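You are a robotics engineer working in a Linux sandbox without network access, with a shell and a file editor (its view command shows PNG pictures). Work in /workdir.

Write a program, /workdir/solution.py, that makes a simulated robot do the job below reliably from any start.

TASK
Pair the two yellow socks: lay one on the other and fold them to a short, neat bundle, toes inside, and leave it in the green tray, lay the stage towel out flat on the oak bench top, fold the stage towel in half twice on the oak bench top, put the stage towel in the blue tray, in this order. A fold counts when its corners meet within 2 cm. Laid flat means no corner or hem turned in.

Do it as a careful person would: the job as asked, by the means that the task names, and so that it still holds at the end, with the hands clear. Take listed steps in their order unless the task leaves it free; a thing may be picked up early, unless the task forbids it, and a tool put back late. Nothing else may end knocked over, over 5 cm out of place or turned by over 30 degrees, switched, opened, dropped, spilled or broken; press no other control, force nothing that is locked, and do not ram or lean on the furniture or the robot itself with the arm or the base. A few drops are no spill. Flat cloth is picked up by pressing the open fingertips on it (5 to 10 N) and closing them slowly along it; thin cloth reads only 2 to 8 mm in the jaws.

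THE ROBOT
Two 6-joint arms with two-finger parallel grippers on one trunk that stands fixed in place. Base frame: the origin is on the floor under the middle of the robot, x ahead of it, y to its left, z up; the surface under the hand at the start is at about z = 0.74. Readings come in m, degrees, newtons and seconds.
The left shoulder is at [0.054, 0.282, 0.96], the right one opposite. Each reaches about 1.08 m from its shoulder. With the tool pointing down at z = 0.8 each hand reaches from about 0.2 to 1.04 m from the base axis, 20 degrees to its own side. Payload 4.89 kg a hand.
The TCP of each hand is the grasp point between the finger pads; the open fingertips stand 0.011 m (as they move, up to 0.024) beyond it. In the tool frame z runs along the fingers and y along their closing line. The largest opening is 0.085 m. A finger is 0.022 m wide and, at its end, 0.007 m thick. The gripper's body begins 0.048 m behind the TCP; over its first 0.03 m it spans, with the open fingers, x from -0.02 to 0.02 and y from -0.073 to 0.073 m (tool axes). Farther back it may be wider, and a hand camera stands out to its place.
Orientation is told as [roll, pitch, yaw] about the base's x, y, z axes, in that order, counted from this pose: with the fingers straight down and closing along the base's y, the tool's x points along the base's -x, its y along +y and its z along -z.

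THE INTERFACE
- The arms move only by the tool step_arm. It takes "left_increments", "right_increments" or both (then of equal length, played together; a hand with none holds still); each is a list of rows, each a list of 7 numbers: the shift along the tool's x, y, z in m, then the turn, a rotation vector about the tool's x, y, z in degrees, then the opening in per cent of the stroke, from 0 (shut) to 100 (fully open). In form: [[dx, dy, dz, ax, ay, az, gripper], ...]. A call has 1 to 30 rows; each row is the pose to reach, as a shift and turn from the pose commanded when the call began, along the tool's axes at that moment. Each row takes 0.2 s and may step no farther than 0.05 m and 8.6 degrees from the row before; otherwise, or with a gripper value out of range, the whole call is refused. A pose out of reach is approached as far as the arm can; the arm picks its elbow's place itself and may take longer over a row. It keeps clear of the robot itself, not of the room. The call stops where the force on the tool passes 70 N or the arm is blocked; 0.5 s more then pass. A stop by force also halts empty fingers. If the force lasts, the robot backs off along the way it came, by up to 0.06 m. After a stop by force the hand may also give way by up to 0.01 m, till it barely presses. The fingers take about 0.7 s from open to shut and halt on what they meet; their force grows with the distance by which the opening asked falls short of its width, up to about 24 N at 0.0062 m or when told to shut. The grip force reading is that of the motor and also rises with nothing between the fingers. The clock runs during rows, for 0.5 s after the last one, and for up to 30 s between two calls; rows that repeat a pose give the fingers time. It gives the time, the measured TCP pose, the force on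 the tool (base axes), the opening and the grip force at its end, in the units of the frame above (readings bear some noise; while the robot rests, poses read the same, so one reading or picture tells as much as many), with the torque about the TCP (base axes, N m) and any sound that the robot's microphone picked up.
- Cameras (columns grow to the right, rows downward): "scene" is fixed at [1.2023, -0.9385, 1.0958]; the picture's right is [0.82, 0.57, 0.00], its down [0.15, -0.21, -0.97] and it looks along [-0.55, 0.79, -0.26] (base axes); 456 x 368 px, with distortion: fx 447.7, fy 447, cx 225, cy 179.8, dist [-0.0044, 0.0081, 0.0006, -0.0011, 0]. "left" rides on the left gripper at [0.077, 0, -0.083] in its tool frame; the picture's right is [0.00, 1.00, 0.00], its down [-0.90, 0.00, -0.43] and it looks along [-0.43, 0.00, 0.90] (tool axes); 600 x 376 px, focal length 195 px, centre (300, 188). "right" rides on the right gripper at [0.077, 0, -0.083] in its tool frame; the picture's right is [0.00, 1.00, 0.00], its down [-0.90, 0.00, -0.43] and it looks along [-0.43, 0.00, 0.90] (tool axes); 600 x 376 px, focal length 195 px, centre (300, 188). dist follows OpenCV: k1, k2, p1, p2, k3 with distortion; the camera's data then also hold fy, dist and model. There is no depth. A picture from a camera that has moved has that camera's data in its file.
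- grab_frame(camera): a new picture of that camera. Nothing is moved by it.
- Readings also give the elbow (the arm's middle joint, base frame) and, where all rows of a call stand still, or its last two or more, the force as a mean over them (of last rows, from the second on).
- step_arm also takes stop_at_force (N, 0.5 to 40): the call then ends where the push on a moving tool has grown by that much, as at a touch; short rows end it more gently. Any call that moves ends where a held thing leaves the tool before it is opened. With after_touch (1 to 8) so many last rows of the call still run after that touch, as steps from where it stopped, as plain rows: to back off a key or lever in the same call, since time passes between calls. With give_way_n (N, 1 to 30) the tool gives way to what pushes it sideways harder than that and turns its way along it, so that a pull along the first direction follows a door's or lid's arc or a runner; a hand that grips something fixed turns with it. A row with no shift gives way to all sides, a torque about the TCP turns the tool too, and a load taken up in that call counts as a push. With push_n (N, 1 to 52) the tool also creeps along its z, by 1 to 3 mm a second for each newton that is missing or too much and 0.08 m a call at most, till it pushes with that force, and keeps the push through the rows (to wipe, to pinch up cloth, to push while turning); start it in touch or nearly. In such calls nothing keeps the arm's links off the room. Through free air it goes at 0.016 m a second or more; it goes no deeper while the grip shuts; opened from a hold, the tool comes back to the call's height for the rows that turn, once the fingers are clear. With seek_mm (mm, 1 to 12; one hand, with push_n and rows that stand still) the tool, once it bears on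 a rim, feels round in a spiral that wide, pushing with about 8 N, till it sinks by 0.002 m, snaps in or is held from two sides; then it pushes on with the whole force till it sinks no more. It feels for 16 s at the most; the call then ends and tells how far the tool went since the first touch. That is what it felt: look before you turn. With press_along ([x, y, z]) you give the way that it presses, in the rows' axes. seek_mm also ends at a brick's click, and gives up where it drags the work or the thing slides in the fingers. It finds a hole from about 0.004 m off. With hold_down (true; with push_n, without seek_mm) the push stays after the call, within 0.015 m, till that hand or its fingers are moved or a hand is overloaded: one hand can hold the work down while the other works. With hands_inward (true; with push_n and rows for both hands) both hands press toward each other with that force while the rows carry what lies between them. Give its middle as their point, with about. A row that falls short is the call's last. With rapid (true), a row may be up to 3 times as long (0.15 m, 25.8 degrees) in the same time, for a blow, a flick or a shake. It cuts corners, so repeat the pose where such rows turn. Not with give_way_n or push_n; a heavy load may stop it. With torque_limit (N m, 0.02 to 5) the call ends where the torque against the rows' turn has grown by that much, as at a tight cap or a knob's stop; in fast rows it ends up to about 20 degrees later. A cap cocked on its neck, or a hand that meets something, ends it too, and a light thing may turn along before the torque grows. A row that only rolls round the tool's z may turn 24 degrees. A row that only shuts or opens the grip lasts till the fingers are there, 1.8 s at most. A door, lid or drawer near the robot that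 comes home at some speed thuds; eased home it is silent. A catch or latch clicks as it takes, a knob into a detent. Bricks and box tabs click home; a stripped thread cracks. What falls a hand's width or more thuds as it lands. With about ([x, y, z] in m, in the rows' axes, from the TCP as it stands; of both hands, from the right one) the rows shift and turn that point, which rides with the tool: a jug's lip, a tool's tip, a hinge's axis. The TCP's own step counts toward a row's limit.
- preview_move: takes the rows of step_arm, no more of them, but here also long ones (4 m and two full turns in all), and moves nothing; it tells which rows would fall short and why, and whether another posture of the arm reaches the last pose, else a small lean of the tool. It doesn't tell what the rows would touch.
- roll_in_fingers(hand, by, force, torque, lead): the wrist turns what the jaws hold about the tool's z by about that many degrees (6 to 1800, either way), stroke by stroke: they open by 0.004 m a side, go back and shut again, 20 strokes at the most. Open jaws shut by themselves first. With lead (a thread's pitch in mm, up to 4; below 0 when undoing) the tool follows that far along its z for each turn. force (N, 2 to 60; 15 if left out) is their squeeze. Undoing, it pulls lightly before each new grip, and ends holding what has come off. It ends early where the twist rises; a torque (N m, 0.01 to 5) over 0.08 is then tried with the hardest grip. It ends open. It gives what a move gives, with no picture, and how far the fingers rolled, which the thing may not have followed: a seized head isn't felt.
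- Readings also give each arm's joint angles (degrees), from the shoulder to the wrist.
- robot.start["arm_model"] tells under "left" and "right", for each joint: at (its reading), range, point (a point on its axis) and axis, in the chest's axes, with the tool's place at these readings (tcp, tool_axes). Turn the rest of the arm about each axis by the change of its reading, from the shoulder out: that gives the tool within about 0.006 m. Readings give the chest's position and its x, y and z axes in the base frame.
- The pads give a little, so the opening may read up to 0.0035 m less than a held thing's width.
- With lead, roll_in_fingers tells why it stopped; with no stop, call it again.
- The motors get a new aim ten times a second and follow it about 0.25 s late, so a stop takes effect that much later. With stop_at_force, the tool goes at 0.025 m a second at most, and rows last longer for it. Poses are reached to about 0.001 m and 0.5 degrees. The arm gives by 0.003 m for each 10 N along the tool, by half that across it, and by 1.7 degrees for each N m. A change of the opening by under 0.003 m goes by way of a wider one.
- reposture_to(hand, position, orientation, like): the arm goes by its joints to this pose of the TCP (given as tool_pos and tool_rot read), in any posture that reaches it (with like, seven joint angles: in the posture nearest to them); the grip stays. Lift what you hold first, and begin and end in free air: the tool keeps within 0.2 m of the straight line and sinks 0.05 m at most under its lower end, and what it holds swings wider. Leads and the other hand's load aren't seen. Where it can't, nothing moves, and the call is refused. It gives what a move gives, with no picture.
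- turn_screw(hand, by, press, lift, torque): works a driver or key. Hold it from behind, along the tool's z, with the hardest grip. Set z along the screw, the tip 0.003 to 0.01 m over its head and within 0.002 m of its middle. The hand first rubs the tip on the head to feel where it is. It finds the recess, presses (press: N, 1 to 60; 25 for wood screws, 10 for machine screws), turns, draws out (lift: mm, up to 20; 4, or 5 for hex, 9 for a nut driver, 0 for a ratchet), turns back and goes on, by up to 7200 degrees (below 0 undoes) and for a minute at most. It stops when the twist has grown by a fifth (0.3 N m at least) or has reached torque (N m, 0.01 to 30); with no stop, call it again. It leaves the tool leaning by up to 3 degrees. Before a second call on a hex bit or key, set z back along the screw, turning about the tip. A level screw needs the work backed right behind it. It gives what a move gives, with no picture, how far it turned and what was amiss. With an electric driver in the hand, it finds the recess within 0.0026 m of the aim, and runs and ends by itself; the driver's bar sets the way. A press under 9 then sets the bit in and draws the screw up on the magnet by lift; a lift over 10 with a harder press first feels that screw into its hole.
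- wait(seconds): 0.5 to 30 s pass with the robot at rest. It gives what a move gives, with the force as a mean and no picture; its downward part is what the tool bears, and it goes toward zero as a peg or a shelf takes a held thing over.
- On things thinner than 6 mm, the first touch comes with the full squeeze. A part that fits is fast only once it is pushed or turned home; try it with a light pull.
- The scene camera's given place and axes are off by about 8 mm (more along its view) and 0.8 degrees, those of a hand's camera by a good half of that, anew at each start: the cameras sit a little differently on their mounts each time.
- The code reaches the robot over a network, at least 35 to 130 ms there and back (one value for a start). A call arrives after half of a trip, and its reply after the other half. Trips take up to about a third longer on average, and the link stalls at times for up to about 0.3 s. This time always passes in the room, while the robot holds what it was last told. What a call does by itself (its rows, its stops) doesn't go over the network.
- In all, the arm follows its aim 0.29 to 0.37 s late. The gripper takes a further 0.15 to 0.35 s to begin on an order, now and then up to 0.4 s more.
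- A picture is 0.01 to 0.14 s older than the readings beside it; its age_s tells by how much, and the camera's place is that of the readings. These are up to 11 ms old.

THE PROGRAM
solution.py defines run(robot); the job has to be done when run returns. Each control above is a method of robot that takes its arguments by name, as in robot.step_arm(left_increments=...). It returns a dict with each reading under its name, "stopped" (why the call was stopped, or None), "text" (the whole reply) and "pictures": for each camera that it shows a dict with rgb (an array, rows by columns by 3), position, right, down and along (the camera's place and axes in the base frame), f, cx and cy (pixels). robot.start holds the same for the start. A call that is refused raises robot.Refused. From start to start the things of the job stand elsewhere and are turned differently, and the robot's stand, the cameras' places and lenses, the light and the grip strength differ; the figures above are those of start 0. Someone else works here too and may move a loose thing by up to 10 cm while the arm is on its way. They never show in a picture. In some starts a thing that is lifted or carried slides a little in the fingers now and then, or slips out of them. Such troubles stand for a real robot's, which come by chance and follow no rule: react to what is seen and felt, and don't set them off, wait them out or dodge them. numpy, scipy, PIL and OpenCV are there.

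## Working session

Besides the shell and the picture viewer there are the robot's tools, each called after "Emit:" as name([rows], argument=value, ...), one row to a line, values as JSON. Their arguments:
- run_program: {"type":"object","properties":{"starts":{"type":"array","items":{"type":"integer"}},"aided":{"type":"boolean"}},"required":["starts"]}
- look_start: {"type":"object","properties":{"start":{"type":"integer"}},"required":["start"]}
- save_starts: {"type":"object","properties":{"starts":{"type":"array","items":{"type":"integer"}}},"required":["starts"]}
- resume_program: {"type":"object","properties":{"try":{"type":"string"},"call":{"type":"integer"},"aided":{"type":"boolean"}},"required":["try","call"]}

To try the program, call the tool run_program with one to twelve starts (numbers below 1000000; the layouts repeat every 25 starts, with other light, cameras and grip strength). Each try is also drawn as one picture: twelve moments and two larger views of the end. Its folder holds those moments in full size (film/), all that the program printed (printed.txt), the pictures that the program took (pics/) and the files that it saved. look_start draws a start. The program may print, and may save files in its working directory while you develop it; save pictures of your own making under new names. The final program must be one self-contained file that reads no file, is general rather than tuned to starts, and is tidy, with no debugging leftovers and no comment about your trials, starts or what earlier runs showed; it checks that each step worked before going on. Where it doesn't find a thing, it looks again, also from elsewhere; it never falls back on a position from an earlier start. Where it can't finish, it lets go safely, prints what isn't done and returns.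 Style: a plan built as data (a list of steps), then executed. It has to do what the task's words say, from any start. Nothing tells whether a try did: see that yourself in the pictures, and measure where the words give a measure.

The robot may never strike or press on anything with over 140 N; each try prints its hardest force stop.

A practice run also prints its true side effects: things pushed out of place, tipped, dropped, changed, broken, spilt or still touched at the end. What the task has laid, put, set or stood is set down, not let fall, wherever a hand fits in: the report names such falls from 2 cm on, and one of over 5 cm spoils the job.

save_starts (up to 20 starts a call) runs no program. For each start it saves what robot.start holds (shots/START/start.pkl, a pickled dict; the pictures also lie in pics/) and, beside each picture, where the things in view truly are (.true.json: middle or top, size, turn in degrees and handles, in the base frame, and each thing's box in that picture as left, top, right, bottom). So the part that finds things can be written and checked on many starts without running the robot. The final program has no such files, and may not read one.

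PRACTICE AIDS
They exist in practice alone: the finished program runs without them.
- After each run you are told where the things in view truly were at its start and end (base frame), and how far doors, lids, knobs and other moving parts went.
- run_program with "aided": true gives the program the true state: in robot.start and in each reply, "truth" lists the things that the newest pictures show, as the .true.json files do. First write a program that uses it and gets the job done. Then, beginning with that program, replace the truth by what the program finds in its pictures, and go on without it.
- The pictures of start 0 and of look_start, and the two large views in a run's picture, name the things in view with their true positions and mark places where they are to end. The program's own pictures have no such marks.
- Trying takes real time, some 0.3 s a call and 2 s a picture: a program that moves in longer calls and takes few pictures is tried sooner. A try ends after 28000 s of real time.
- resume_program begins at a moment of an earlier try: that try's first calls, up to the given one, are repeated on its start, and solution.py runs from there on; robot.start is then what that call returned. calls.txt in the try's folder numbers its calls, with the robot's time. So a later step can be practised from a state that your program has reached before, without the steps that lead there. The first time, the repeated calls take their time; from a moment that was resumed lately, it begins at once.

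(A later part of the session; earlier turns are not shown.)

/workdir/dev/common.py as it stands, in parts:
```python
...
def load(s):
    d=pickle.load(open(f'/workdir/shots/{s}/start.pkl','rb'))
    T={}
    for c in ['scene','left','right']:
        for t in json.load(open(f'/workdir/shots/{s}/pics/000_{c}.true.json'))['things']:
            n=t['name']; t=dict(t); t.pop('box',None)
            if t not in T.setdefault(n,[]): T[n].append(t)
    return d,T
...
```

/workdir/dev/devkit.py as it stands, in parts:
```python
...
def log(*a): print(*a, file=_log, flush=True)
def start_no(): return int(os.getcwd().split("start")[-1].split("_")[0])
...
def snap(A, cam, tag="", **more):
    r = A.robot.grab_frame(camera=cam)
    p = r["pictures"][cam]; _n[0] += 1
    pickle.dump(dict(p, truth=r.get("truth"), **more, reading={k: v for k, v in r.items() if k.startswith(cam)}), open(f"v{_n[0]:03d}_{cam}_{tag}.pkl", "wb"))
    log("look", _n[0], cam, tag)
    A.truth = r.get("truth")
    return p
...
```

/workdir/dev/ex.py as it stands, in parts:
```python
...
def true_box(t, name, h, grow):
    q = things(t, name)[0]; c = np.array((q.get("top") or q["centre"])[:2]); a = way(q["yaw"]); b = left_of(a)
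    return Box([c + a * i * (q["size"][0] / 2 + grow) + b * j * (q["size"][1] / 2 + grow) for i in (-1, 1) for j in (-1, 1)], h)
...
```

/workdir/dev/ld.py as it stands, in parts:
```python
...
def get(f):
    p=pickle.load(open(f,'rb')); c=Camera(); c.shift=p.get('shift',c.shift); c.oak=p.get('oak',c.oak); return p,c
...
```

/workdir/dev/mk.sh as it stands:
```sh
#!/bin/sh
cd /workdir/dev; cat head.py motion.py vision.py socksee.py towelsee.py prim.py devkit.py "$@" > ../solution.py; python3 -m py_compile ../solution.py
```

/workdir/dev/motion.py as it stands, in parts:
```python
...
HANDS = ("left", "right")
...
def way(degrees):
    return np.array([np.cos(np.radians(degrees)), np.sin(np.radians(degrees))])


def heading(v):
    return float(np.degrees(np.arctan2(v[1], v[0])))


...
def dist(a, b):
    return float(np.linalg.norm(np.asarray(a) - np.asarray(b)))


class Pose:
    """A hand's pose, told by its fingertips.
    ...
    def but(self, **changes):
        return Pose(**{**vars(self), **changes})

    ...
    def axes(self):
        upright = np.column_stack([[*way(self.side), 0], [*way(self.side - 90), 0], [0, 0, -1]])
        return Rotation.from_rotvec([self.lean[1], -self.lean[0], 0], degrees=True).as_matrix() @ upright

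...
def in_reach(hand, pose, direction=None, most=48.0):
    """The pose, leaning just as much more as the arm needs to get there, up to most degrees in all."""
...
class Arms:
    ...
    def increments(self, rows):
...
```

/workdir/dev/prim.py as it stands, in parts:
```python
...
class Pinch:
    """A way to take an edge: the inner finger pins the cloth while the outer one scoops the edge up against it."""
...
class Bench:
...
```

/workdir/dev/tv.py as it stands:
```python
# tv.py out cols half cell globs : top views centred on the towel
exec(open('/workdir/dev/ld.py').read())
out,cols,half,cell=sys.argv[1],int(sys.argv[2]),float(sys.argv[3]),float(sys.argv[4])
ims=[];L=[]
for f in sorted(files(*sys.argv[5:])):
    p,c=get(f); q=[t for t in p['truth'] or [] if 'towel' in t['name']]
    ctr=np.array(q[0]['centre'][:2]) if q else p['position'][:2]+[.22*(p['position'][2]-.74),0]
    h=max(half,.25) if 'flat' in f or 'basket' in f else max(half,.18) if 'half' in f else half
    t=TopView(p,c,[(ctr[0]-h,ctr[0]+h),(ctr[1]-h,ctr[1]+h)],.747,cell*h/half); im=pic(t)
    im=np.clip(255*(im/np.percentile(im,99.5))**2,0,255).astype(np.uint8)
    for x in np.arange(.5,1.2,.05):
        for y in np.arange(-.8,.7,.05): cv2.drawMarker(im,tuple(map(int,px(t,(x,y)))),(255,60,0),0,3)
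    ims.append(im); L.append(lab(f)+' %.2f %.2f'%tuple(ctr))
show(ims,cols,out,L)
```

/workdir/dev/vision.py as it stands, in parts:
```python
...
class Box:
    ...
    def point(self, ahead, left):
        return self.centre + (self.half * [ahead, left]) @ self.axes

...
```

View /workdir/view/a.png

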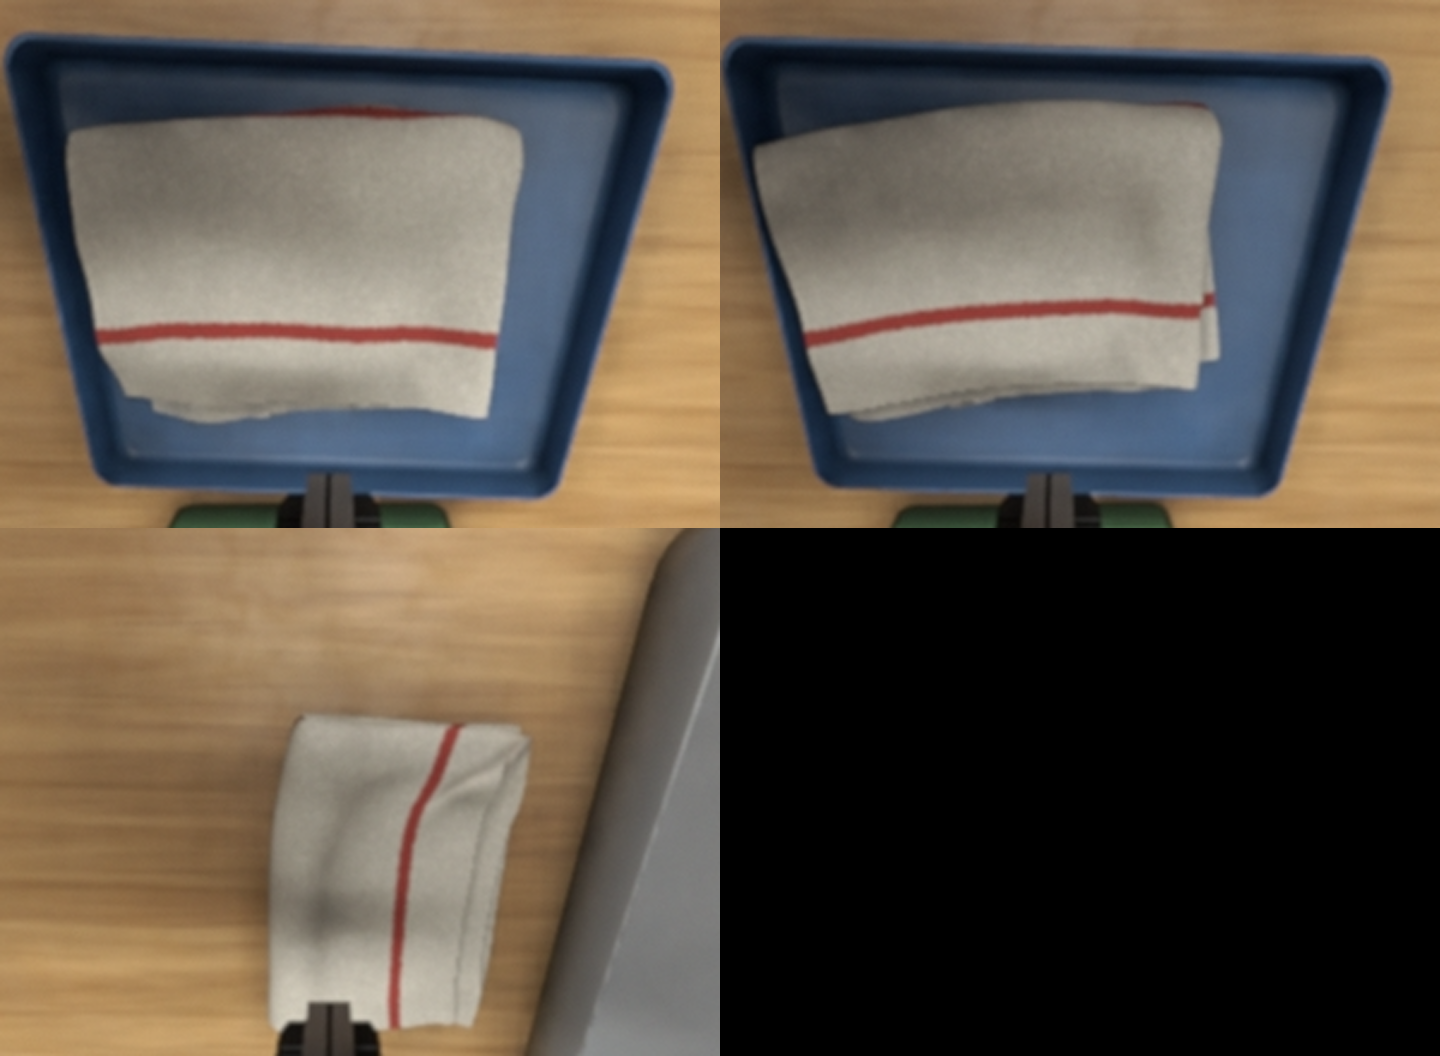

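```bash
cd /workdir/dev; sed -n 20,62p e8.py; for s in 4 32 58 84; do echo "## $s"; sed -n '/== basket/,/== flat/p' ../runs/012_start$s/log.txt | cut -c1-330; done; grep -h -B1 "other arm" ../runs/0*/log.txt | cut -c1-420; ls ../shots | tr '\n' ' '; ls ../shots/4 ../shots/4/pics
```

```text
    low = BENCH + min(0.1, hang * 0.25)
    end = pair_poses([X, yc], z, 90, W, pace=0.02)
    for h in HANDS: end[h] = in_reach(h, end[h].but(xy=end[h].xy + [0, 0.03 * (1 if h == "left" else -1)], gap=0.02, lean=(nod, 0)), way(0), 45).but(xy=end[h].xy, gap=0)
    A.move(pair_poses([0.50, yc], low, 90, W), pair_poses([(0.5 + X) / 2, yc], (low + z) / 2 + 0.012, 90, W), {h: end[h].but(z=z + 0.015, xy=end[h].xy - [0.03, 0]) for h in HANDS}, end, pace=0.035)
    release(A, {"left": way(90), "right": way(-90)}, 0.018, 0.035, 0.002)

def main(robot):
    B = Bench(robot); A = B.arms; k = start_no() // 25 % 4
    tag("survey"); B.survey()
    tag("socks"); _, top = B.look("right", (0.81, B.middle), 0.48)
    for s in sorted(find_socks(top, 2), key=lambda s: s.outline()[:, 0].mean()):
        p = Pinch("right", min((s.point(q) for q in ((0.09, 0), (0.27, 0.105))), key=lambda q: q[1]) - [0, 0.03], way(-90), 180, 0.055, 0.05, 0, 0.5)
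        A.move({"right": p.open.but(z=0.85)}); pinch(A, [p], BENCH + 0.002, rows=3)
        A.move({"right": A.pose["right"].but(z=0.85)}, {"right": Pose((0.8, B.boxes["blue"].centre[1] - 0.4), 0.98)},
               {"right": Pose((0.8, B.boxes["blue"].centre[1] - 0.45), 0.98, gap=0.04), "rows": 4})
    K = B.boxes["basket"]
    def corners(hand, spot, height):
        _, top = B.look(hand, spot, height, z=0.748)
        cloth, st = towel_in(top, "grey"); cloth = parts_of(cloth & (K.outside(top.grid) < -0.008))[0]
        C = find_corners(top, cloth, st); log([(c.xy.round(3).tolist(), round(float(c.score), 2)) for c in C]); return C
    tag("basket"); C = corners("left", K.centre - [0.01, 0.05], 0.42)
    near, far = sorted(C[:2], key=lambda c: c.xy[0])
    inset, w = 0.028, 0.04
    p = best_pinch(B, "left", far.xy + far.long * 0.013, -far.short, 115, inset, w)
    A.move({"left": p.open.but(z=0.88)}); pinch(A, [p], 0.747)
    shift = np.array([0.04, 0.04])
    A.move({"left": A.pose["left"].but(z=0.755)}, {"left": A.pose["left"].but(z=0.755, xy=A.pose["left"].xy + shift)},
           {"right": Pose(near.xy + [0.0, 0.0], 0.88, 75, gap=0.04)}, {"rows": 1})
    tag("near"); pic = B.picture("right"); top = TopView(pic, B.cameras["right"], [(c - .12, c + .12) for c in near.xy], 0.75)
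    cloth, st = towel_in(top, "grey"); C = find_corners(top, cloth & (K.outside(top.grid) < -0.008), st); log([(c.xy.round(3).tolist(), round(float(c.score), 2)) for c in C])
    near = min(C, key=lambda c: dist(c.xy, near.xy + shift)) if C else near
    p = best_pinch(B, "right", near.xy + near.long * 0.013, -near.short, 67, inset, w)
    A.move({"right": p.open.but(z=0.88)}); pinch(A, [p], 0.747)
    yc = (max(B.boxes[n].point(a, 1)[1] for n in ("blue", "green") for a in (-1, 1)) + min(K.point(a, -1)[1] for a in (-1, 1))) / 2; B.middle = yc
    W = 0.30 - 2 * inset + 0.002
    mid = (A.pose["left"].xy + A.pose["right"].xy) / 2
    A.move({h: A.pose[h].but(z=0.84) for h in HANDS}, pair_poses(mid + [-0.1, -0.03], 1.05, 30, W - .01), pair_poses([0.6, yc + 0.2], 1.2, 70, W))
    spread(B, W, 0.44, 0.995, yc, 0.744)
    tag("flat"); _, top = B.look("right", (0.79, yc), 0.54)
    C, line, box = quad(top)
    def on_edge(a, b, line):
        m = (a + b) / 2; d = unit(b - a); near = line[(np.abs((line - m) @ d) < 0.012) & (np.abs((line - m) @ left_of(d)) < 0.04)]
        return m + left_of(d) * np.mean((near - m) @ left_of(d))
## 4
== basket
[49.4 +5] n13   l: [0.82, 0.324, 1.06] s180 l[0.0, 0.0] e[-1.4, 0.6, -0.6] F[0.0, 1.0, -0.4] gap 0.0 r: [0.55, -0.459, 1.05] s180 l[0.0, 0.0] e[2.3, -0.2, -5.2] F[0.2, 0.1, 0.7] gap 0.2
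look 6 left basket
[([0.913, 0.25], 0.81), ([0.637, 0.26], 0.79)]
pinch left [0.907 0.261] room [0.004, 0.004] 120.00000000000001
[55.2 +10] n8   l: [0.9, 0.257, 0.88] s120 l[-5.0, -3.0] e[-0.5, -2.7, -0.8] F[0.3, 0.1, 0.1] gap 40.6
[56.9 +3] n5   l: [0.9, 0.257, 0.75] s120 l[-5.0, -3.0] e[0.3, -0.3, -0.1] F[-0.4, 0.2, 0.3] gap 40.6
[59.7 +7] n11 {'push_n': 7.0}  l: [0.887, 0.25, 0.75] s120 l[-5.0, -3.0] e[0.1, -0.3, -3.9] F[1.2, -0.4, 6.8] gap 3.5
[65.2 +16] n21   l: [0.927, 0.29, 0.755] s120 l[-5.0, -3.0] e[-2.0, 0.8, -1.8] F[0.2, -0.1, 0.1] gap 3.2 r: [0.637, 0.26, 0.88] s75 l[0.0, 0.0] e[-3.1, -1.3, -2.4] F[0.0, 1.0, -0.2] gap 40.3
== near
look 7 right near
[([0.669, 0.224], 0.83)]
pinch right [0.669 0.237] room [-0.001, -0.001] 90.0
[67.3 +9] n2   r: [0.677, 0.237, 0.88] s90 l[6.0, 0.0] e[-0.1, -1.8, 0.5] F[0.1, -0.6, 0.8] gap 40.3
[68.9 +5] n5   r: [0.677, 0.237, 0.75] s90 l[6.0, 0.0] e[-3.2, -1.7, 0.5] F[-0.6, 0.4, 0.6] gap 40.3
[71.8 +11] n11 {'push_n': 7.0}  r: [0.691, 0.237, 0.75] s90 l[6.0, 0.0] e[-2.1, -0.8, -3.8] F[-0.8, 0.1, 7.9] gap 3.6
[76.3 +20] n15   l: [0.642, 0.279, 1.2] s160 l[0.0, 0.0] e[1.7, -2.6, -1.1] F[0.0, 0.6, 0.2] gap 3.2 r: [0.558, 0.048, 1.2] s160 l[0.0, 0.0] e[-3.4, -4.2, -2.2] F[0.5, 0.3, -0.3] gap 3.2
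[79.5 +11] n8   l: [0.5, 0.087, 1.2] s180 l[0.0, 0.0] e[0.5, -0.3, 1.6] F[-0.4, -0.4, -0.4] gap 3.2 r: [0.5, -0.159, 1.2] s180 l[0.0, 0.0] e[0.7, -0.4, -2.8] F[0.2, -0.4, -0.4] gap 3.2
[85.8 +25] n28   l: [0.995, 0.087, 0.744] s180 l[19.0, -1.0] e[0.2, -0.6, 2.3] F[0.0, 0.8, 2.3] gap 3.2 r: [0.995, -0.159, 0.744] s180 l[13.0, 1.0] e[0.4, 0.6, 3.1] F[0.0, 0.2, -0.7] gap 3.2
[88.5 +7] n10   l: [0.995, 0.127, 0.814] s180 l[19.0, -1.0] e[0.8, -0.4, -1.0] F[0.1, -0.1, -0.6] gap 17.6 r: [0.995, -0.199, 0.814] s180 l[13.0, 1.0] e[1.2, 0.4, 3.6] F[-0.5, -0.2, -0.3] gap 18.6
== flat
## 32
== basket
[56.2 +6] n13   l: [0.797, 0.172, 1.06] s180 l[0.0, 0.0] e[0.5, 0.1, -0.5] F[-0.6, 0.6, -0.3] gap 0.0 r: [0.55, -0.591, 1.05] s180 l[0.0, 0.0] e[0.8, 0.2, -2.1] F[-0.3, 0.7, -0.4] gap 0.0
look 6 left basket
[([0.637, 0.159], 0.89), ([0.915, 0.145], 0.87), ([0.961, 0.301], 0.53), ([0.941, 0.265], 0.49)]
pinch left [0.909 0.156] room [0.036, 0.009] 114.0
[62.4 +11] n9   l: [0.902, 0.153, 0.88] s114 l[-3.0, -3.0] e[0.8, 0.4, -0.4] F[-0.5, 0.6, -0.6] gap 39.6
[64.2 +3] n5   l: [0.902, 0.153, 0.75] s114 l[-5.0, -2.0] e[-0.0, -0.4, 0.8] F[0.0, -0.5, -0.7] gap 39.6
[67.2 +8] n11 {'push_n': 7.0}  l: [0.889, 0.147, 0.75] s114 l[-5.0, -2.0] e[0.4, -0.0, -3.8] F[-0.5, 0.6, 8.0] gap 6.7
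[73.3 +19] n22   l: [0.929, 0.187, 0.755] s114 l[-4.0, -3.0] e[-1.3, -0.5, -1.2] F[-0.2, 0.8, 1.5] gap 3.7 r: [0.637, 0.159, 0.88] s75 l[0.0, 0.0] e[2.3, -0.9, -1.1] F[0.3, 0.3, 0.2] gap 39.8
== near
look 7 right near
[([0.669, 0.131], 0.86)]
pinch right [0.669 0.144] room [0.007, 0.007] 90.00000000000003
[75.7 +10] n2   r: [0.677, 0.144, 0.88] s90 l[6.0, 0.0] e[2.2, -1.1, -1.0] F[0.1, -0.4, 0.2] gap 39.8
[77.5 +6] n5   r: [0.677, 0.144, 0.75] s90 l[6.0, 0.0] e[2.4, -0.6, -1.8] F[0.3, -0.2, 0.0] gap 39.8
[80.7 +12] n11 {'push_n': 7.0}  r: [0.691, 0.144, 0.75] s90 l[6.0, 0.0] e[3.3, -0.3, -3.4] F[-1.1, 0.7, 8.0] gap 5.7
[85.0 +18] n15   l: [0.642, 0.147, 1.2] s160 l[0.0, 0.0] e[-1.6, -1.2, -1.4] F[0.1, 0.2, -0.3] gap 3.7 r: [0.558, -0.084, 1.2] s160 l[0.0, 0.0] e[4.3, 0.4, -0.7] F[0.7, 0.2, -1.0] gap 2.7
[87.6 +9] n8   l: [0.5, -0.045, 1.2] s180 l[0.0, 0.0] e[0.6, 0.6, -1.6] F[-0.1, -1.5, -0.0] gap 3.7 r: [0.5, -0.291, 1.2] s180 l[0.0, 0.0] e[0.4, 0.2, -1.4] F[-0.4, 0.6, -0.4] gap 2.7
[94.2 +24] n28   l: [0.995, -0.045, 0.744] s180 l[39.0, -2.0] e[-0.4, 0.7, 0.9] F[0.2, -0.7, 1.6] gap 2.9 r: [0.995, -0.291, 0.744] s180 l[6.0, 0.0] e[0.3, -0.3, 1.4] F[-0.4, 0.3, 0.9] gap 2.7
[97.0 +8] n10   l: [0.995, -0.005, 0.814] s180 l[39.0, -2.0] e[0.4, 0.8, -1.3] F[-0.9, 0.0, 0.6] gap 18.3 r: [0.995, -0.331, 0.814] s180 l[7.0, 0.0] e[0.8, -0.5, 0.1] F[-0.1, -0.4, -0.8] gap 17.8
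== flat
## 58
== basket
[51.9 +7] n13   l: [0.789, 0.409, 1.06] s180 l[0.0, 0.0] e[-2.5, 0.6, -2.9] F[0.0, 0.2, -0.4] gap 0.0 r: [0.55, -0.364, 1.05] s180 l[0.0, 0.0] e[3.5, 3.9, 0.6] F[-0.1, -0.6, 0.4] gap 0.0
look 6 left basket
[([0.64, 0.361], 0.87), ([0.912, 0.347], 0.82), ([0.962, 0.501], 0.51)]
pinch left [0.908 0.359] room [0.018, 0.016] 107.99999999999999
[61.2 +17] n9   l: [0.9, 0.357, 0.88] s108 l[-6.0, -2.0] e[-2.0, -0.8, -2.3] F[0.9, 0.3, -0.3] gap 39.9
[63.0 +3] n5   l: [0.9, 0.357, 0.75] s108 l[-6.0, -2.0] e[1.0, 0.4, -1.4] F[0.6, -1.0, -1.1] gap 39.9
[66.1 +10] n11 {'push_n': 7.0}  l: [0.887, 0.352, 0.75] s108 l[-6.0, -2.0] e[1.6, 0.8, -3.7] F[1.5, 1.8, 6.6] gap 2.8
[71.8 +18] n25   l: [0.927, 0.392, 0.755] s108 l[-6.0, -2.0] e[-0.2, 0.1, -2.2] F[0.1, -0.4, 0.3] gap 2.3 r: [0.64, 0.361, 0.88] s75 l[10.0, 13.0] e[-6.0, -30.0, 6.6] F[0.4, 0.7, 1.1] gap 40.1
   NOTE ['right hand out of reach, approached as far as the arm can: row 24 (row 24: the arm would meet the other arm; short by 0.03 m and 7.0 degrees)']
## 84
== basket
[49.8 +5] n13   l: [0.781, 0.259, 1.06] s180 l[0.0, 0.0] e[-0.3, -0.6, -1.7] F[-0.3, -0.1, -0.2] gap 0.1 r: [0.55, -0.518, 1.05] s180 l[0.0, 0.0] e[-3.6, -0.9, 1.9] F[-0.3, -1.0, -0.3] gap 0.0
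look 6 left basket
[([0.914, 0.197], 0.83), ([0.64, 0.209], 0.83)]
pinch left [0.909 0.209] room [0.013, 0.01] 114.0
[56.5 +12] n8   l: [0.902, 0.205, 0.88] s114 l[-5.0, -2.0] e[1.5, -0.4, 0.6] F[0.5, 0.3, 0.5] gap 40.4
[58.1 +2] n5   l: [0.902, 0.205, 0.75] s114 l[-5.0, -2.0] e[1.0, 0.9, -0.9] F[1.2, 0.0, -0.1] gap 40.4
[61.0 +8] n11 {'push_n': 7.0}  l: [0.889, 0.2, 0.75] s114 l[-5.0, -2.0] e[1.2, 1.5, -4.0] F[2.5, 0.4, 7.3] gap 6.5
[66.6 +17] n21   l: [0.929, 0.24, 0.755] s114 l[-5.0, -2.0] e[0.5, 4.2, -1.1] F[0.3, 0.5, 0.5] gap 2.7 r: [0.64, 0.209, 0.88] s75 l[0.0, 0.0] e[-0.4, -1.6, 0.4] F[0.4, -0.9, -1.0] gap 41.3
== near
look 7 right near
[([0.672, 0.173], 0.84)]
pinch right [0.672 0.186] room [0.011, 0.011] 89.99999999999997
[68.5 +9] n2   r: [0.68, 0.186, 0.88] s90 l[6.0, 0.0] e[0.2, -2.0, 0.5] F[0.2, 0.3, -0.2] gap 39.9
[70.2 +5] n5   r: [0.68, 0.186, 0.75] s90 l[6.0, 0.0] e[0.3, 1.1, -0.9] F[0.2, 0.2, -0.2] gap 39.9
[73.1 +10] n11 {'push_n': 7.0}  r: [0.694, 0.186, 0.75] s90 l[6.0, 0.0] e[1.2, 1.4, -3.7] F[-1.6, 0.9, 7.5] gap 3.0
[76.8 +17] n15   l: [0.642, 0.219, 1.2] s160 l[0.0, 0.0] e[-2.1, -0.7, -0.1] F[-0.2, 0.2, -0.3] gap 2.7 r: [0.558, -0.012, 1.2] s160 l[0.0, 0.0] e[2.6, -0.7, -3.0] F[1.1, -0.2, -0.1] gap 2.9
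[79.1 +8] n8   l: [0.5, 0.027, 1.2] s180 l[0.0, 0.0] e[-0.9, -1.3, -2.5] F[-0.4, -0.6, -0.4] gap 2.7 r: [0.5, -0.219, 1.2] s180 l[0.0, 0.0] e[3.5, 2.8, -1.5] F[-0.4, -0.2, -0.3] gap 2.9
[85.6 +24] n28   l: [0.995, 0.027, 0.744] s180 l[26.0, -1.0] e[0.3, -0.7, 0.6] F[-1.6, 0.5, 5.3] gap 2.7 r: [0.995, -0.219, 0.744] s180 l[9.0, 0.0] e[-0.8, -0.0, -0.4] F[-0.9, -0.3, 2.7] gap 2.9
[88.3 +7] n10   l: [0.995, 0.067, 0.814] s180 l[26.0, -1.0] e[-0.4, 1.3, -1.6] F[0.1, 0.4, 0.2] gap 17.9 r: [0.995, -0.259, 0.814] s180 l[9.0, 0.0] e[-1.7, 0.5, -0.9] F[0.0, -0.5, 0.8] gap 18.4
== flat
[136.2 +9] n25   l: [0.72, -0.305, 0.84] s179 l[34.0, 5.0] e[2.1, 14.1, 4.6] F[3.8, 2.0, 1.4] gap 41.3 r: [0.584, -0.303, 0.84] s179 l[28.0, 6.0] e[-0.2, -9.5, 2.0] F[-3.2, -1.7, -0.9] gap 41.0
   NOTE ['left hand out of reach, approached as far as the arm can: row 25 (row 25: the arm would meet the other arm; short by 0.017 m and 0.0 degrees)', 'right hand out of reach, approached as far as the arm can: row 25 (row 25: the arm would meet the other arm; short by 0.011 m and 0.0 degrees)']
--
[71.8 +18] n25   l: [0.927, 0.392, 0.755] s108 l[-6.0, -2.0] e[-0.2, 0.1, -2.2] F[0.1, -0.4, 0.3] gap 2.3 r: [0.64, 0.361, 0.88] s75 l[10.0, 13.0] e[-6.0, -30.0, 6.6] F[0.4, 0.7, 1.1] gap 40.1
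   NOTE ['right hand out of reach, approached as far as the arm can: row 24 (row 24: the arm would meet the other arm; short by 0.03 m and 7.0 degrees)']
--
[68.7 +2] n5   l: [0.902, 0.153, 0.75] s114 l[-5.0, -2.0] e[-0.1, 0.5, 63.2] F[0.0, 0.2, -0.4] gap 40.0 r: [0.653, 0.169, 0.75] s66 l[-4.0, -19.0] e[-0.1, -0.5, 95.3] F[-0.3, 0.4, 0.7] gap 36.3
   NOTE ['right hand out of reach, approached as far as the arm can: row 2 (row 2: the arm would meet the other arm; short by 0.032 m and 1.0 degrees)']
--
[119.3 +8] n28   l: [0.708, 0.205, 0.84] s177 l[28.0, -7.0] e[-2.7, 14.9, 11.0] F[0.1, -0.5, 0.7] gap 44.7 r: [0.909, 0.19, 0.84] s177 l[48.0, -2.0] e[-0.8, -24.4, 13.1] F[0.1, -0.2, 0.5] gap 44.9
   NOTE ['left hand out of reach, approached as far as the arm can: row 28 (row 28: the arm would meet the other arm; short by 0.02 m and 0.0 degrees)', 'right hand out of reach, approached as far as the arm can: row 28 (row 28: the arm would meet the other arm; short by 0.031 m and 5.0 degrees)']
0 1 10 11 12 13 14 15 16 17 18 19 2 20 21 22 23 24 3 4 5 6 7 8 9 ../shots/4:
pics
start.pkl

../shots/4/pics:
000_left.json
000_left.png
000_left.true.json
000_right.json
000_right.png
000_right.true.json
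000_scene.json
000_scene.png
000_scene.true.json
```

```bash
cd /workdir/dev; cat > lay.py <<'E'
import json,glob
exec(open('/workdir/dev/ld.py').read()); exec(open('/workdir/dev/prim.py').read())
def things(t, name): return [x for x in t if x["name"] == name]
exec(open('/workdir/dev/ex.py').read())
LAY=[]
for n in range(25):
    t={}
    for f in glob.glob(f'/workdir/shots/{n}/pics/*.true.json'):
        j=json.load(open(f)); j=j if isinstance(j,list) else j.get('things',j)
        for q in j: t[q['name']+str(np.round(q.get('centre',q.get('top')),2))]=q
    t=list(t.values())
    LAY.append(dict(t=t,basket=true_box(t,'grey basket',.07,0),blue=true_box(t,'blue tray inside',.035,.004),green=true_box(t,'green tray inside',.035,.004),towel=np.array(things(t,'stage towel')[0]['corners'])))
E
python3 - <<'E'
exec(open('lay.py').read())
for n,L in enumerate(LAY):
    K=L['basket']; C=L['towel']; own=(C[:,:2]-K.centre)@K.axes.T
    i=np.argsort(own[:,1])[:2]; i=i[np.argsort(own[i,0])]; near,far=C[i,:2]
    yc=(max(L[b].point(a,1)[1] for b in('blue','green') for a in(-1,1))+min(K.point(a,-1)[1] for a in(-1,1)))/2
    wid=-(max(L[b].point(a,1)[1] for b in('blue','green') for a in(-1,1))-min(K.point(a,-1)[1] for a in(-1,1)))
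    print(n,'K',K.centre.round(2),round(heading(K.axes[0])),'near',near.round(3),'far',far.round(3),'walls near',(own[i[0]]+K.half).round(3),'far',(own[i[1],1]+K.half[1]).round(3),'len',round(dist(near,far),3),'z',C[i,2],'yc %.3f w %.3f'%(yc,wid),'blue',L['blue'].centre.round(2),round(heading(L['blue'].axes[0])),'green',L['green'].centre.round(2))
E
python3 tv.py a 4 0.25 0.0015 '01[23]*/v*basket*'
```

```text
Traceback (most recent call last):
  File "<stdin>", line 1, in <module>
  File "<string>", line 12, in <module>
  File "<string>", line 4, in true_box
IndexError: list index out of range
```

View /workdir/view/a.png

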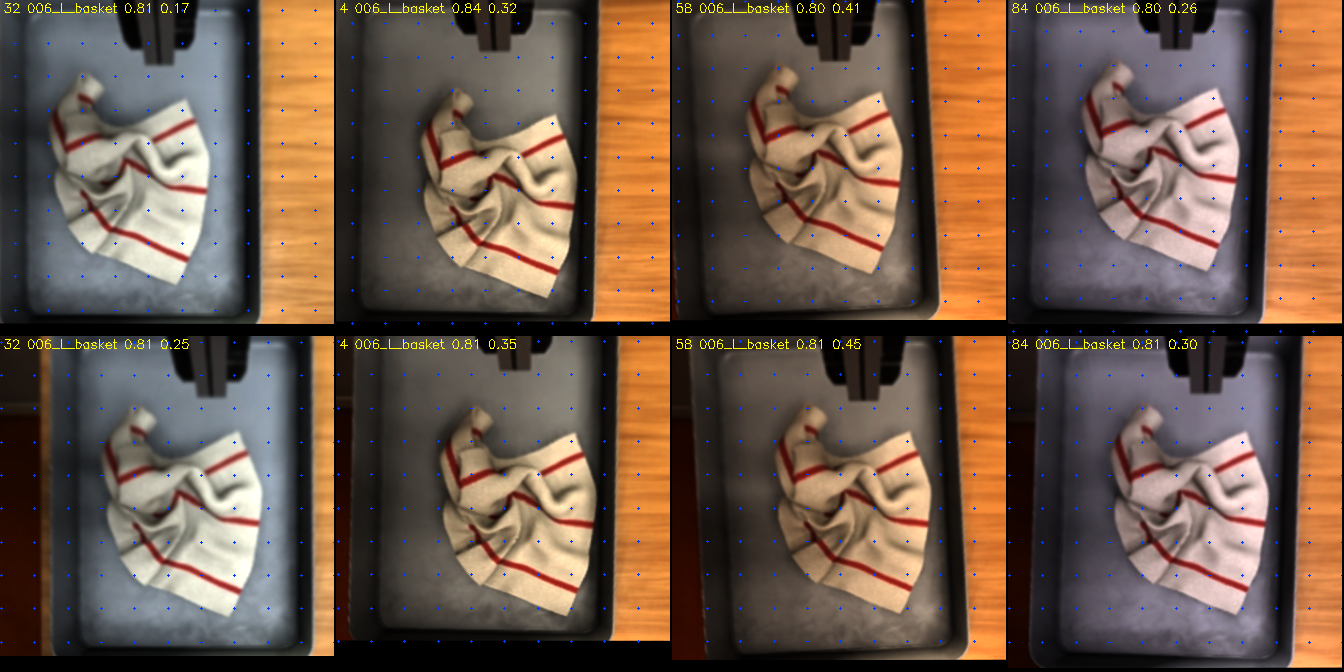

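```bash
cd /workdir/dev; python3 - <<'E'
s=open('lay.py').read()
s=s.replace("    LAY.append(","    if not all(things(t,k) for k in ('grey basket','blue tray inside','green tray inside','stage towel')): print(n,'lacks',[q['name'] for q in t]); continue\n    LAY.append(").replace("dict(t=t,","dict(n=n,t=t,")
open('lay.py','w').write(s)
E
python3 - <<'E'
exec(open('lay.py').read())
for L in LAY:
    K=L['basket']; C=L['towel']; own=(C[:,:2]-K.centre)@K.axes.T
    i=np.argsort(own[:,1])[:2]; i=i[np.argsort(own[i,0])]; near,far=C[i,:2]
    yc=(max(L[b].point(a,1)[1] for b in('blue','green') for a in(-1,1))+min(K.point(a,-1)[1] for a in(-1,1)))/2
    wid=-(max(L[b].point(a,1)[1] for b in('blue','green') for a in(-1,1))-min(K.point(a,-1)[1] for a in(-1,1)))
    print(L['n'],'K',K.centre.round(2),round(heading(K.axes[0])),'near',near.round(3),'far',far.round(3),'walls near',(own[i[0]]+K.half).round(3),'far',(own[i[1],1]+K.half[1]).round(3),'yc %.3f w %.3f'%(yc,wid),'blue',L['blue'].centre.round(2),round(heading(L['blue'].axes[0])),'green',L['green'].centre.round(2))
E
```

```text
5 lacks ['green tray inside', 'yellow sock', 'yellow sock', 'stage towel', 'oak bench top', 'blue tray inside', 'blue tray']
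8 lacks ['green tray inside', 'yellow sock', 'yellow sock', 'stage towel', 'oak bench top', 'blue tray inside', 'blue tray']
12 lacks ['green tray inside', 'yellow sock', 'yellow sock', 'stage towel', 'oak bench top', 'blue tray inside', 'blue tray']
20 lacks ['green tray inside', 'yellow sock', 'yellow sock', 'stage towel', 'oak bench top', 'blue tray inside']
0 K [0.83 0.41] -4 near [0.64  0.314] far [0.916 0.29 ] walls near [0.05  0.065] far 0.06 yc -0.017 w 0.475 blue [ 0.71 -0.43] 1 green [ 0.94 -0.36]
1 K [0.84 0.33] 2 near [0.648 0.253] far [0.916 0.242] walls near [0.039 0.099] far 0.078 yc -0.060 w 0.425 blue [ 0.7  -0.42] -4 green [ 0.93 -0.43]
2 K [0.84 0.3 ] 6 near [0.64  0.215] far [0.92  0.193] walls near [0.031 0.102] far 0.051 yc -0.121 w 0.464 blue [ 0.7 -0.5] 3 green [ 0.93 -0.47]
3 K [0.84 0.38] 0 near [0.642 0.312] far [0.918 0.292] walls near [0.035 0.098] far 0.078 yc -0.025 w 0.477 blue [ 0.69 -0.44] -3 green [ 0.94 -0.37]
4 K [0.85 0.37] -1 near [0.641 0.26 ] far [0.916 0.244] walls near [0.03  0.055] far 0.044 yc -0.040 w 0.473 blue [ 0.7  -0.42] 2 green [ 0.92 -0.42]
6 K [0.82 0.31] 4 near [0.643 0.258] far [0.916 0.242] walls near [0.06  0.126] far 0.091 yc -0.096 w 0.449 blue [ 0.69 -0.48] -1 green [ 0.93 -0.43]
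7 K [0.82 0.22] 0 near [0.639 0.161] far [0.918 0.145] walls near [0.052 0.109] far 0.093 yc -0.169 w 0.443 blue [ 0.7  -0.54] 5 green [ 0.93 -0.52]
9 K [0.81 0.3 ] -2 near [0.643 0.21 ] far [0.917 0.193] walls near [0.071 0.069] far 0.062 yc -0.099 w 0.451 blue [ 0.7  -0.47] -2 green [ 0.93 -0.49]
10 K [0.81 0.34] 3 near [0.641 0.26 ] far [0.917 0.245] walls near [0.062 0.096] far 0.067 yc -0.077 w 0.476 blue [ 0.7  -0.48] -4 green [ 0.94 -0.42]
11 K [0.83 0.34] 1 near [0.643 0.259] far [0.915 0.241] walls near [0.044 0.092] far 0.07 yc -0.072 w 0.476 blue [ 0.69 -0.51] -1 green [ 0.93 -0.42]
13 K [0.85 0.46] 0 near [0.643 0.362] far [0.913 0.337] walls near [0.023 0.072] far 0.047 yc 0.044 w 0.492 blue [ 0.7  -0.36] 0 green [ 0.93 -0.31]
14 K [0.84 0.33] -5 near [0.642 0.257] far [0.916 0.243] walls near [0.045 0.076] far 0.086 yc -0.093 w 0.475 blue [ 0.71 -0.48] -1 green [ 0.93 -0.43]
15 K [0.83 0.24] -7 near [0.641 0.16 ] far [0.918 0.144] walls near [0.058 0.07 ] far 0.088 yc -0.184 w 0.450 blue [ 0.7  -0.61] 3 green [ 0.94 -0.52]
16 K [0.83 0.26] 2 near [0.64  0.163] far [0.917 0.141] walls near [0.044 0.081] far 0.049 yc -0.164 w 0.491 blue [ 0.7  -0.56] 5 green [ 0.93 -0.51]
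17 K [0.81 0.33] 4 near [0.645 0.26 ] far [0.914 0.24 ] walls near [0.063 0.116] far 0.077 yc -0.051 w 0.382 blue [ 0.71 -0.5 ] 2 green [ 0.94 -0.35]
18 K [0.83 0.34] -4 near [0.642 0.259] far [0.918 0.246] walls near [0.049 0.075] far 0.081 yc -0.086 w 0.482 blue [ 0.7  -0.48] 2 green [ 0.93 -0.43]
19 K [0.85 0.4 ] 0 near [0.646 0.311] far [0.915 0.291] walls near [0.029 0.077] far 0.057 yc -0.017 w 0.501 blue [ 0.69 -0.42] 0 green [ 0.94 -0.37]
21 K [0.82 0.35] -5 near [0.644 0.262] far [0.916 0.244] walls near [0.07  0.065] far 0.071 yc -0.055 w 0.434 blue [ 0.7  -0.42] 0 green [ 0.94 -0.39]
22 K [0.81 0.36] 0 near [0.642 0.26 ] far [0.921 0.249] walls near [0.062 0.074] far 0.063 yc -0.058 w 0.487 blue [ 0.69 -0.45] 2 green [ 0.93 -0.42]
23 K [0.83 0.33] 1 near [0.642 0.208] far [0.916 0.19 ] walls near [0.048 0.055] far 0.032 yc -0.105 w 0.515 blue [ 0.7  -0.55] 1 green [ 0.94 -0.47]
24 K [0.82 0.41] 1 near [0.645 0.307] far [0.917 0.293] walls near [0.062 0.073] far 0.054 yc -0.023 w 0.512 blue [ 0.71 -0.43] -2 green [ 0.93 -0.38]
```

```bash
cd /workdir/dev; cat > e11.py <<'E'
def main(robot):
    B = Bench(robot); A = B.arms; shown = [0]
    def preview(*legs):
        rows = [{h: in_reach(h, leg[h]) for h in HANDS} for leg in legs]
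        r = robot.preview_move(**A.increments(rows)); t = r["text"]
        bad = "short" in t and "other arm" in t
        if shown[0] < 2 or (bad and shown[0] < 4): print({k: v for k, v in r.items() if k != "pictures"}); shown[0] += 1
        log(t[:300].replace("\n", " | "))
        import re
        m = re.findall(r"row (\d+)[^;]*?short by ([\d.]+) m", t)
        return ("X" if "other arm" in t else "r" if m else ".") + (f"{m[0][0]}:{max(float(q[1]) for q in m)*1000:.0f}" if m else "")
    if start_no() % 2 == 0:
        for y in (0.16, 0.21, 0.26, 0.31, 0.36):
            for sn, sf in (((0, 0), (0, 0)), ((0.045, 0.02), (0.035, 0.03)), ((0.045, 0.02), (0.0, 0.0)), ((0.035, -0.03), (0.04, 0.04))):
                out = []
                for nl, nr in ((0, 0), (12, 0), (24, 0), (0, 8), (12, 8), (24, 8)):
                    P = []
                    for h, c, a, o, nod in (("left", np.array([0.915, y - 0.015]) + sf, 114, 24, nl), ("right", np.array([0.64, y]) + sn, 66, 156, nr)):
                        p = Pinch(h, c + way(a) * 0.013, way(o), a, 0.028, 0.04, 6)
                        p.open, p.shut = (q.but(lean=q.lean - way(a) * nod) for q in (p.open, p.shut)); P.append(p)
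                    out.append(preview({"left": P[0].open.but(z=0.88), "right": Pose((0.55, -0.1), 0.95, 90)}, *[{p.hand: p.open.but(z=z) for p in P} for z in (0.85, 0.8, 0.75)], {p.hand: p.shut.but(z=0.75) for p in P}, {p.hand: p.shut.but(z=0.84) for p in P}))
                print(y, sn, sf, out)
    else:
        for yc in (-0.19, -0.12, -0.05, 0.0, 0.045):
            for x in (0.605, 0.645, 0.685):
                out = []
                for far, near in (HANDS, HANDS[::-1]):
                    for nod in (15, 28, 40):
                        def at(y, z, roll, spread=0.0, gap=0.0):
                            return {h: in_reach(h, Pose((xx, yc + y + spread * (1 if h == "left" else -1)), z, 180, (n, roll), gap), way(0), 40) for h, xx, n in ((far, x + 0.185, 0), (near, x, nod))}
                        out.append(preview(at(-0.14, 0.9, 0, 0.15), at(-0.14, 0.82, 6, 0, 0.045), at(-0.14, 0.75, 6, 0, 0.045), at(-0.07, 0.83, 3), at(0.04, 0.83, 0), at(0.12, 0.755, 0), at(0.16, 0.76, 0, 0, 0.02), at(0.16, 0.82, 0, 0, 0.02)))
                print(yc, x, "farL", out[:3], "farR", out[3:])
E
./mk.sh ex.py e11.py
```

```text
(no output)
```

Emit:
run_program(starts=[0,1], aided=true)

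```text
start 0: the program ran to its end; ended at 19 s after 120 calls; force stops 0; side effects: none; picture: runs/018_start0/film.png
truly, at the start (base frame, m): green tray inside top [0.943, -0.358, 0.744], turned -87.0 degrees; yellow sock middle [0.729, 0.008, 0.742]; yellow sock middle [0.891, 0.009, 0.743]; stage towel middle [0.809, 0.403, 0.768]; oak bench top top [0.949, -0.15, 0.74], turned -90.0 degrees; blue tray inside top [0.711, -0.433, 0.744], turned -89.0 degrees; grey basket middle [0.832, 0.406, 0.775], turned -94.0 degrees
truly, at the end (base frame, m): green tray inside top [0.943, -0.358, 0.744], turned -87.0 degrees; yellow sock middle [0.729, 0.008, 0.742]; yellow sock middle [0.891, 0.009, 0.743]; stage towel middle [0.809, 0.403, 0.768]; oak bench top top [0.949, -0.15, 0.74], turned -90.0 degrees; blue tray inside top [0.711, -0.433, 0.744], turned -89.0 degrees; grey basket middle [0.832, 0.406, 0.775], turned -94.0 degrees
 2.0] degrees about the base axes)', 'left hand would fall short': 'row 5 (row 5: the arm would meet the other arm; short by 0.008 m and 0.0 degrees; another posture of the arm reaches the last pose)', 'right hand would fall short': 'row 5 (row 5: the arm would meet the other arm; short by 0.008 m and 0.0 degrees; no clear posture reaches the last pose from here; it does with the tool turned by [14.0, -6.0, 2.0] degrees about the base axes)', 'truth': [{'name': 'green tray inside', 'top': [0.943, -0.358, 0.744], 'size': [0.19, 0.16], 'yaw': -87.0}, {'name': 'yellow sock', 'centre': [0.729, 0.008, 0.742], 'corners': [[0.7, -0.171, 0.745], [0.78, -0.187, 0.742], [0.685, 0.176, 0.745], [0.624, 0.166, 0.745]], 'top_z': 0.749}, {'name': 'yellow sock', 'centre': [0.891, 0.009, 0.743], 'corners': [[0.909, -0.172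, 0.745], [1.006, 0.159, 0.746], [0.946, 0.174, 0.742], [0.828, -0.183, 0.742]], 'top_z': 0.75}, {'name': 'stage towel', 'centre': [0.809, 0.403, 0.768], 'corners': [[0.916, 0.29, 0.747], [0.929, 0.445, 0.772], [0.731, 0.472, 0.75], [0.64, 0.314, 0.754]], 'top_z': 0.826}, {'name': 'oak bench top', 'top': [0.949, -0.15, 0.74], 'size': [1.49, 0.789], 'yaw': -90.0}, {'name': 'blue tray inside', 'top': [0.711, -0.433, 0.744], 'size': [0.28, 0.22], 'yaw': -89.0}, {'name': 'grey basket', 'centre': [0.832, 0.406, 0.775], 'size': [0.34, 0.47, 0.07], 'yaw': -94.0, 'tilt': 0, 'foot_top_z': [0.74, 0.81]}]}
0.16 (0.045, 0.02) (0.0, 0.0) ['.', '.', '.', '.', 'X', 'X']
0.16 (0.035, -0.03) (0.04, 0.04) ['.', '.', '.', '.', '.', '.']
0.21 (0, 0) (0, 0) ['.', '.', '.', '.', '.', '.']
0.21 (0.045, 0.02) (0.035, 0.03) ['.', '.', '.', '.', '.', '.']
0.21 (0.045, 0.02) (0.0, 0.0) ['.', '.', '.', '.', '.', '.']
0.21 (0.035, -0.03) (0.04, 0.04) ['.', '.', '.', '.', '.', '.']
0.26 (0, 0) (0, 0) ['.', '.', '.', '.', '.', '.']
0.26 (0.045, 0.02) (0.035, 0.03) ['.', '.', '.', '.', '.', '.']
0.26 (0.045, 0.02) (0.0, 0.0) ['.', '.', '.', '.', '.', '.']
0.26 (0.035, -0.03) (0.04, 0.04) ['.', '.', '.', '.', '.', '.']
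0.31 (0, 0) (0, 0) ['.', '.', '.', '.', '.', '.']
0.31 (0.045, 0.02) (0.035, 0.03) ['.', '.', '.', '.', '.', '.']
0.31 (0.045, 0.02) (0.0, 0.0) ['.', '.', '.', '.', '.', '.']
0.31 (0.035, -0.03) (0.04, 0.04) ['.', '.', '.', '.', '.', '.']
0.36 (0, 0) (0, 0) ['.', '.', '.', '.', '.', '.']
0.36 (0.045, 0.02) (0.035, 0.03) ['.', '.', '.', '.', '.', '.']
0.36 (0.045, 0.02) (0.0, 0.0) ['.', '.', '.', '.', '.', '.']
0.36 (0.035, -0.03) (0.04, 0.04) ['.', '.', '.', '.', '.', '.']

start 1: the program ran to its end; ended at 10 s after 90 calls; force stops 0; side effects: none; picture: runs/018_start1/film.png
truly, at the start (base frame, m): green tray inside top [0.935, -0.426, 0.744], turned -93.0 degrees; yellow sock middle [0.891, -0.058, 0.742]; yellow sock middle [0.68, -0.083, 0.743]; stage towel middle [0.809, 0.352, 0.768]; oak bench top top [0.949, -0.2, 0.74], turned -90.0 degrees; blue tray inside top [0.697, -0.424, 0.744], turned -94.0 degrees; blue tray middle [0.697, -0.424, 0.757], turned -94.0 degrees; grey basket middle [0.841, 0.331, 0.775], turned -88.0 degrees
truly, at the end (base frame, m): green tray inside top [0.935, -0.426, 0.744], turned -93.0 degrees; yellow sock middle [0.891, -0.058, 0.742]; yellow sock middle [0.68, -0.083, 0.743]; stage towel middle [0.809, 0.352, 0.768]; oak bench top top [0.949, -0.2, 0.74], turned -90.0 degrees; blue tray inside top [0.697, -0.424, 0.744], turned -94.0 degrees; blue tray middle [0.697, -0.424, 0.757], turned -94.0 degrees; grey basket middle [0.841, 0.331, 0.775], turned -88.0 degrees
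t 3 at its end (1 is at the shoulder); short by 0.076 m and 10.0 degrees; another posture of the arm reaches the last pose)\nright hand would fall short: row 4 (row 4: the arm would meet the other arm; short by 0.062 m and 2.0 degrees; another posture of the arm reaches the last pose)', 'left hand would fall short': 'row 2, 3, 4 (row 2: joint 3 at its end (1 is at the shoulder); short by 0.076 m and 10.0 degrees; another posture of the arm reaches the last pose)', 'right hand would fall short': 'row 4 (row 4: the arm would meet the other arm; short by 0.062 m and 2.0 degrees; another posture of the arm reaches the last pose)', 'truth': [{'name': 'green tray inside', 'top': [0.935, -0.426, 0.744], 'size': [0.19, 0.16], 'yaw': -93.0}, {'name': 'yellow sock', 'centre': [0.891, -0.058, 0.742], 'corners': [[0.948, -0.222, 0.745], [1.008, -0.208, 0.744], [0.907, 0.123, 0.745], [0.827, 0.133, 0.742]], 'top_z': 0.749}, {'name': 'yellow sock', 'centre': [0.68, -0.083, 0.743], 'corners': [[0.71, -0.253, 0.743], [0.771, -0.248, 0.746], [0.723, 0.094, 0.745], [0.646, 0.116, 0.742]], 'top_z': 0.75}, {'name': 'stage towel', 'centre': [0.809, 0.352, 0.768], 'corners': [[0.916, 0.242, 0.747], [0.938, 0.386, 0.783], [0.73, 0.42, 0.749], [0.648, 0.253, 0.754]], 'top_z': 0.826}, {'name': 'oak bench top', 'top': [0.949, -0.2, 0.74], 'size': [1.49, 0.789], 'yaw': -90.0}, {'name': 'blue tray inside', 'top': [0.697, -0.424, 0.744], 'size': [0.28, 0.22], 'yaw': -94.0}, {'name': 'blue tray', 'centre': [0.697, -0.424, 0.757], 'size': [0.29, 0.23, 0.035], 'yaw': -94.0, 'tilt': 0, 'foot_top_z': [0.74, 0.775]}, {'name': 'grey basket', 'centre': [0.841, 0.331, 0.775], 'size': [0.34, 0.47, 0.07], 'yaw': -88.0, 'tilt': 0, 'foot_top_z': [0.74, 0.81]}]}
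-0.19 0.645 farL ['X', 'X', 'X'] farR ['.', '.', '.']
-0.19 0.685 farL ['X', 'X', 'X'] farR ['.', '.', '.']
-0.12 0.605 farL ['X', 'X', 'X'] farR ['.', '.', '.']
-0.12 0.645 farL ['X', 'X', 'X'] farR ['.', '.', '.']
-0.12 0.685 farL ['X', 'X', 'X'] farR ['.', '.', '.']
-0.05 0.605 farL ['.', '.', '.'] farR ['.', '.', '.']
-0.05 0.645 farL ['.', '.', '.'] farR ['.', '.', '.']
-0.05 0.685 farL ['X', 'X', 'X'] farR ['.', '.', '.']
0.0 0.605 farL ['.', '.', '.'] farR ['.', '.', '.']
0.0 0.645 farL ['.', '.', '.'] farR ['.', '.', '.']
0.0 0.685 farL ['X', '.', '.'] farR ['X', '.', '.']
0.045 0.605 farL ['.', '.', '.'] farR ['.', '.', '.']
0.045 0.645 farL ['.', '.', '.'] farR ['X', '.', '.']
0.045 0.685 farL ['X', '.', '.'] farR ['X', 'X', 'X']
```

```bash
cd /workdir/runs; grep -E "^(0\.[0-9]+ \(|-?0\.[0-9]+ 0\.6)" 018_start0/printed.txt | head -4; grep -E "^-0.19" 018_start1/printed.txt; head -1 018_start0/printed.txt | cut -c1-900; head -3 018_start0/log.txt
```

```text
0.16 (0, 0) (0, 0) ['.', '.', '.', '.', '.', '.']
0.16 (0.045, 0.02) (0.035, 0.03) ['.', '.', '.', '.', '.', '.']
0.16 (0.045, 0.02) (0.0, 0.0) ['.', '.', '.', '.', 'X', 'X']
0.16 (0.035, -0.03) (0.04, 0.04) ['.', '.', '.', '.', '.', '.']
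-0.19 0.605 farL ['X', 'X', 'X'] farR ['.', '.', '.']
-0.19 0.645 farL ['X', 'X', 'X'] farR ['.', '.', '.']
-0.19 0.685 farL ['X', 'X', 'X'] farR ['.', '.', '.']
{'stopped': None, 'text': 'every row is in reach', 'every row is in reach': '', 'truth': [{'name': 'green tray inside', 'top': [0.943, -0.358, 0.744], 'size': [0.19, 0.16], 'yaw': -87.0}, {'name': 'yellow sock', 'centre': [0.729, 0.008, 0.742], 'corners': [[0.7, -0.171, 0.745], [0.78, -0.187, 0.742], [0.685, 0.176, 0.745], [0.624, 0.166, 0.745]], 'top_z': 0.749}, {'name': 'yellow sock', 'centre': [0.891, 0.009, 0.743], 'corners': [[0.909, -0.172, 0.745], [1.006, 0.159, 0.746], [0.946, 0.174, 0.742], [0.828, -0.183, 0.742]], 'top_z': 0.75}, {'name': 'stage towel', 'centre': [0.809, 0.403, 0.768], 'corners': [[0.916, 0.29, 0.747], [0.929, 0.445, 0.772], [0.731, 0.472, 0.75], [0.64, 0.314, 0.754]], 'top_z': 0.826}, {'name': 'oak bench top', 'top': [0.949, -0.15, 0.74], 'size': [1.49, 0.789], 'yaw': -90.0}, {'name': 'blue tray inside', 'top': [0.711, -0.433, 0.744], 'size': [0.28, 0.22], 'ya
every row is in reach
every row is in reach
every row is in reach
```

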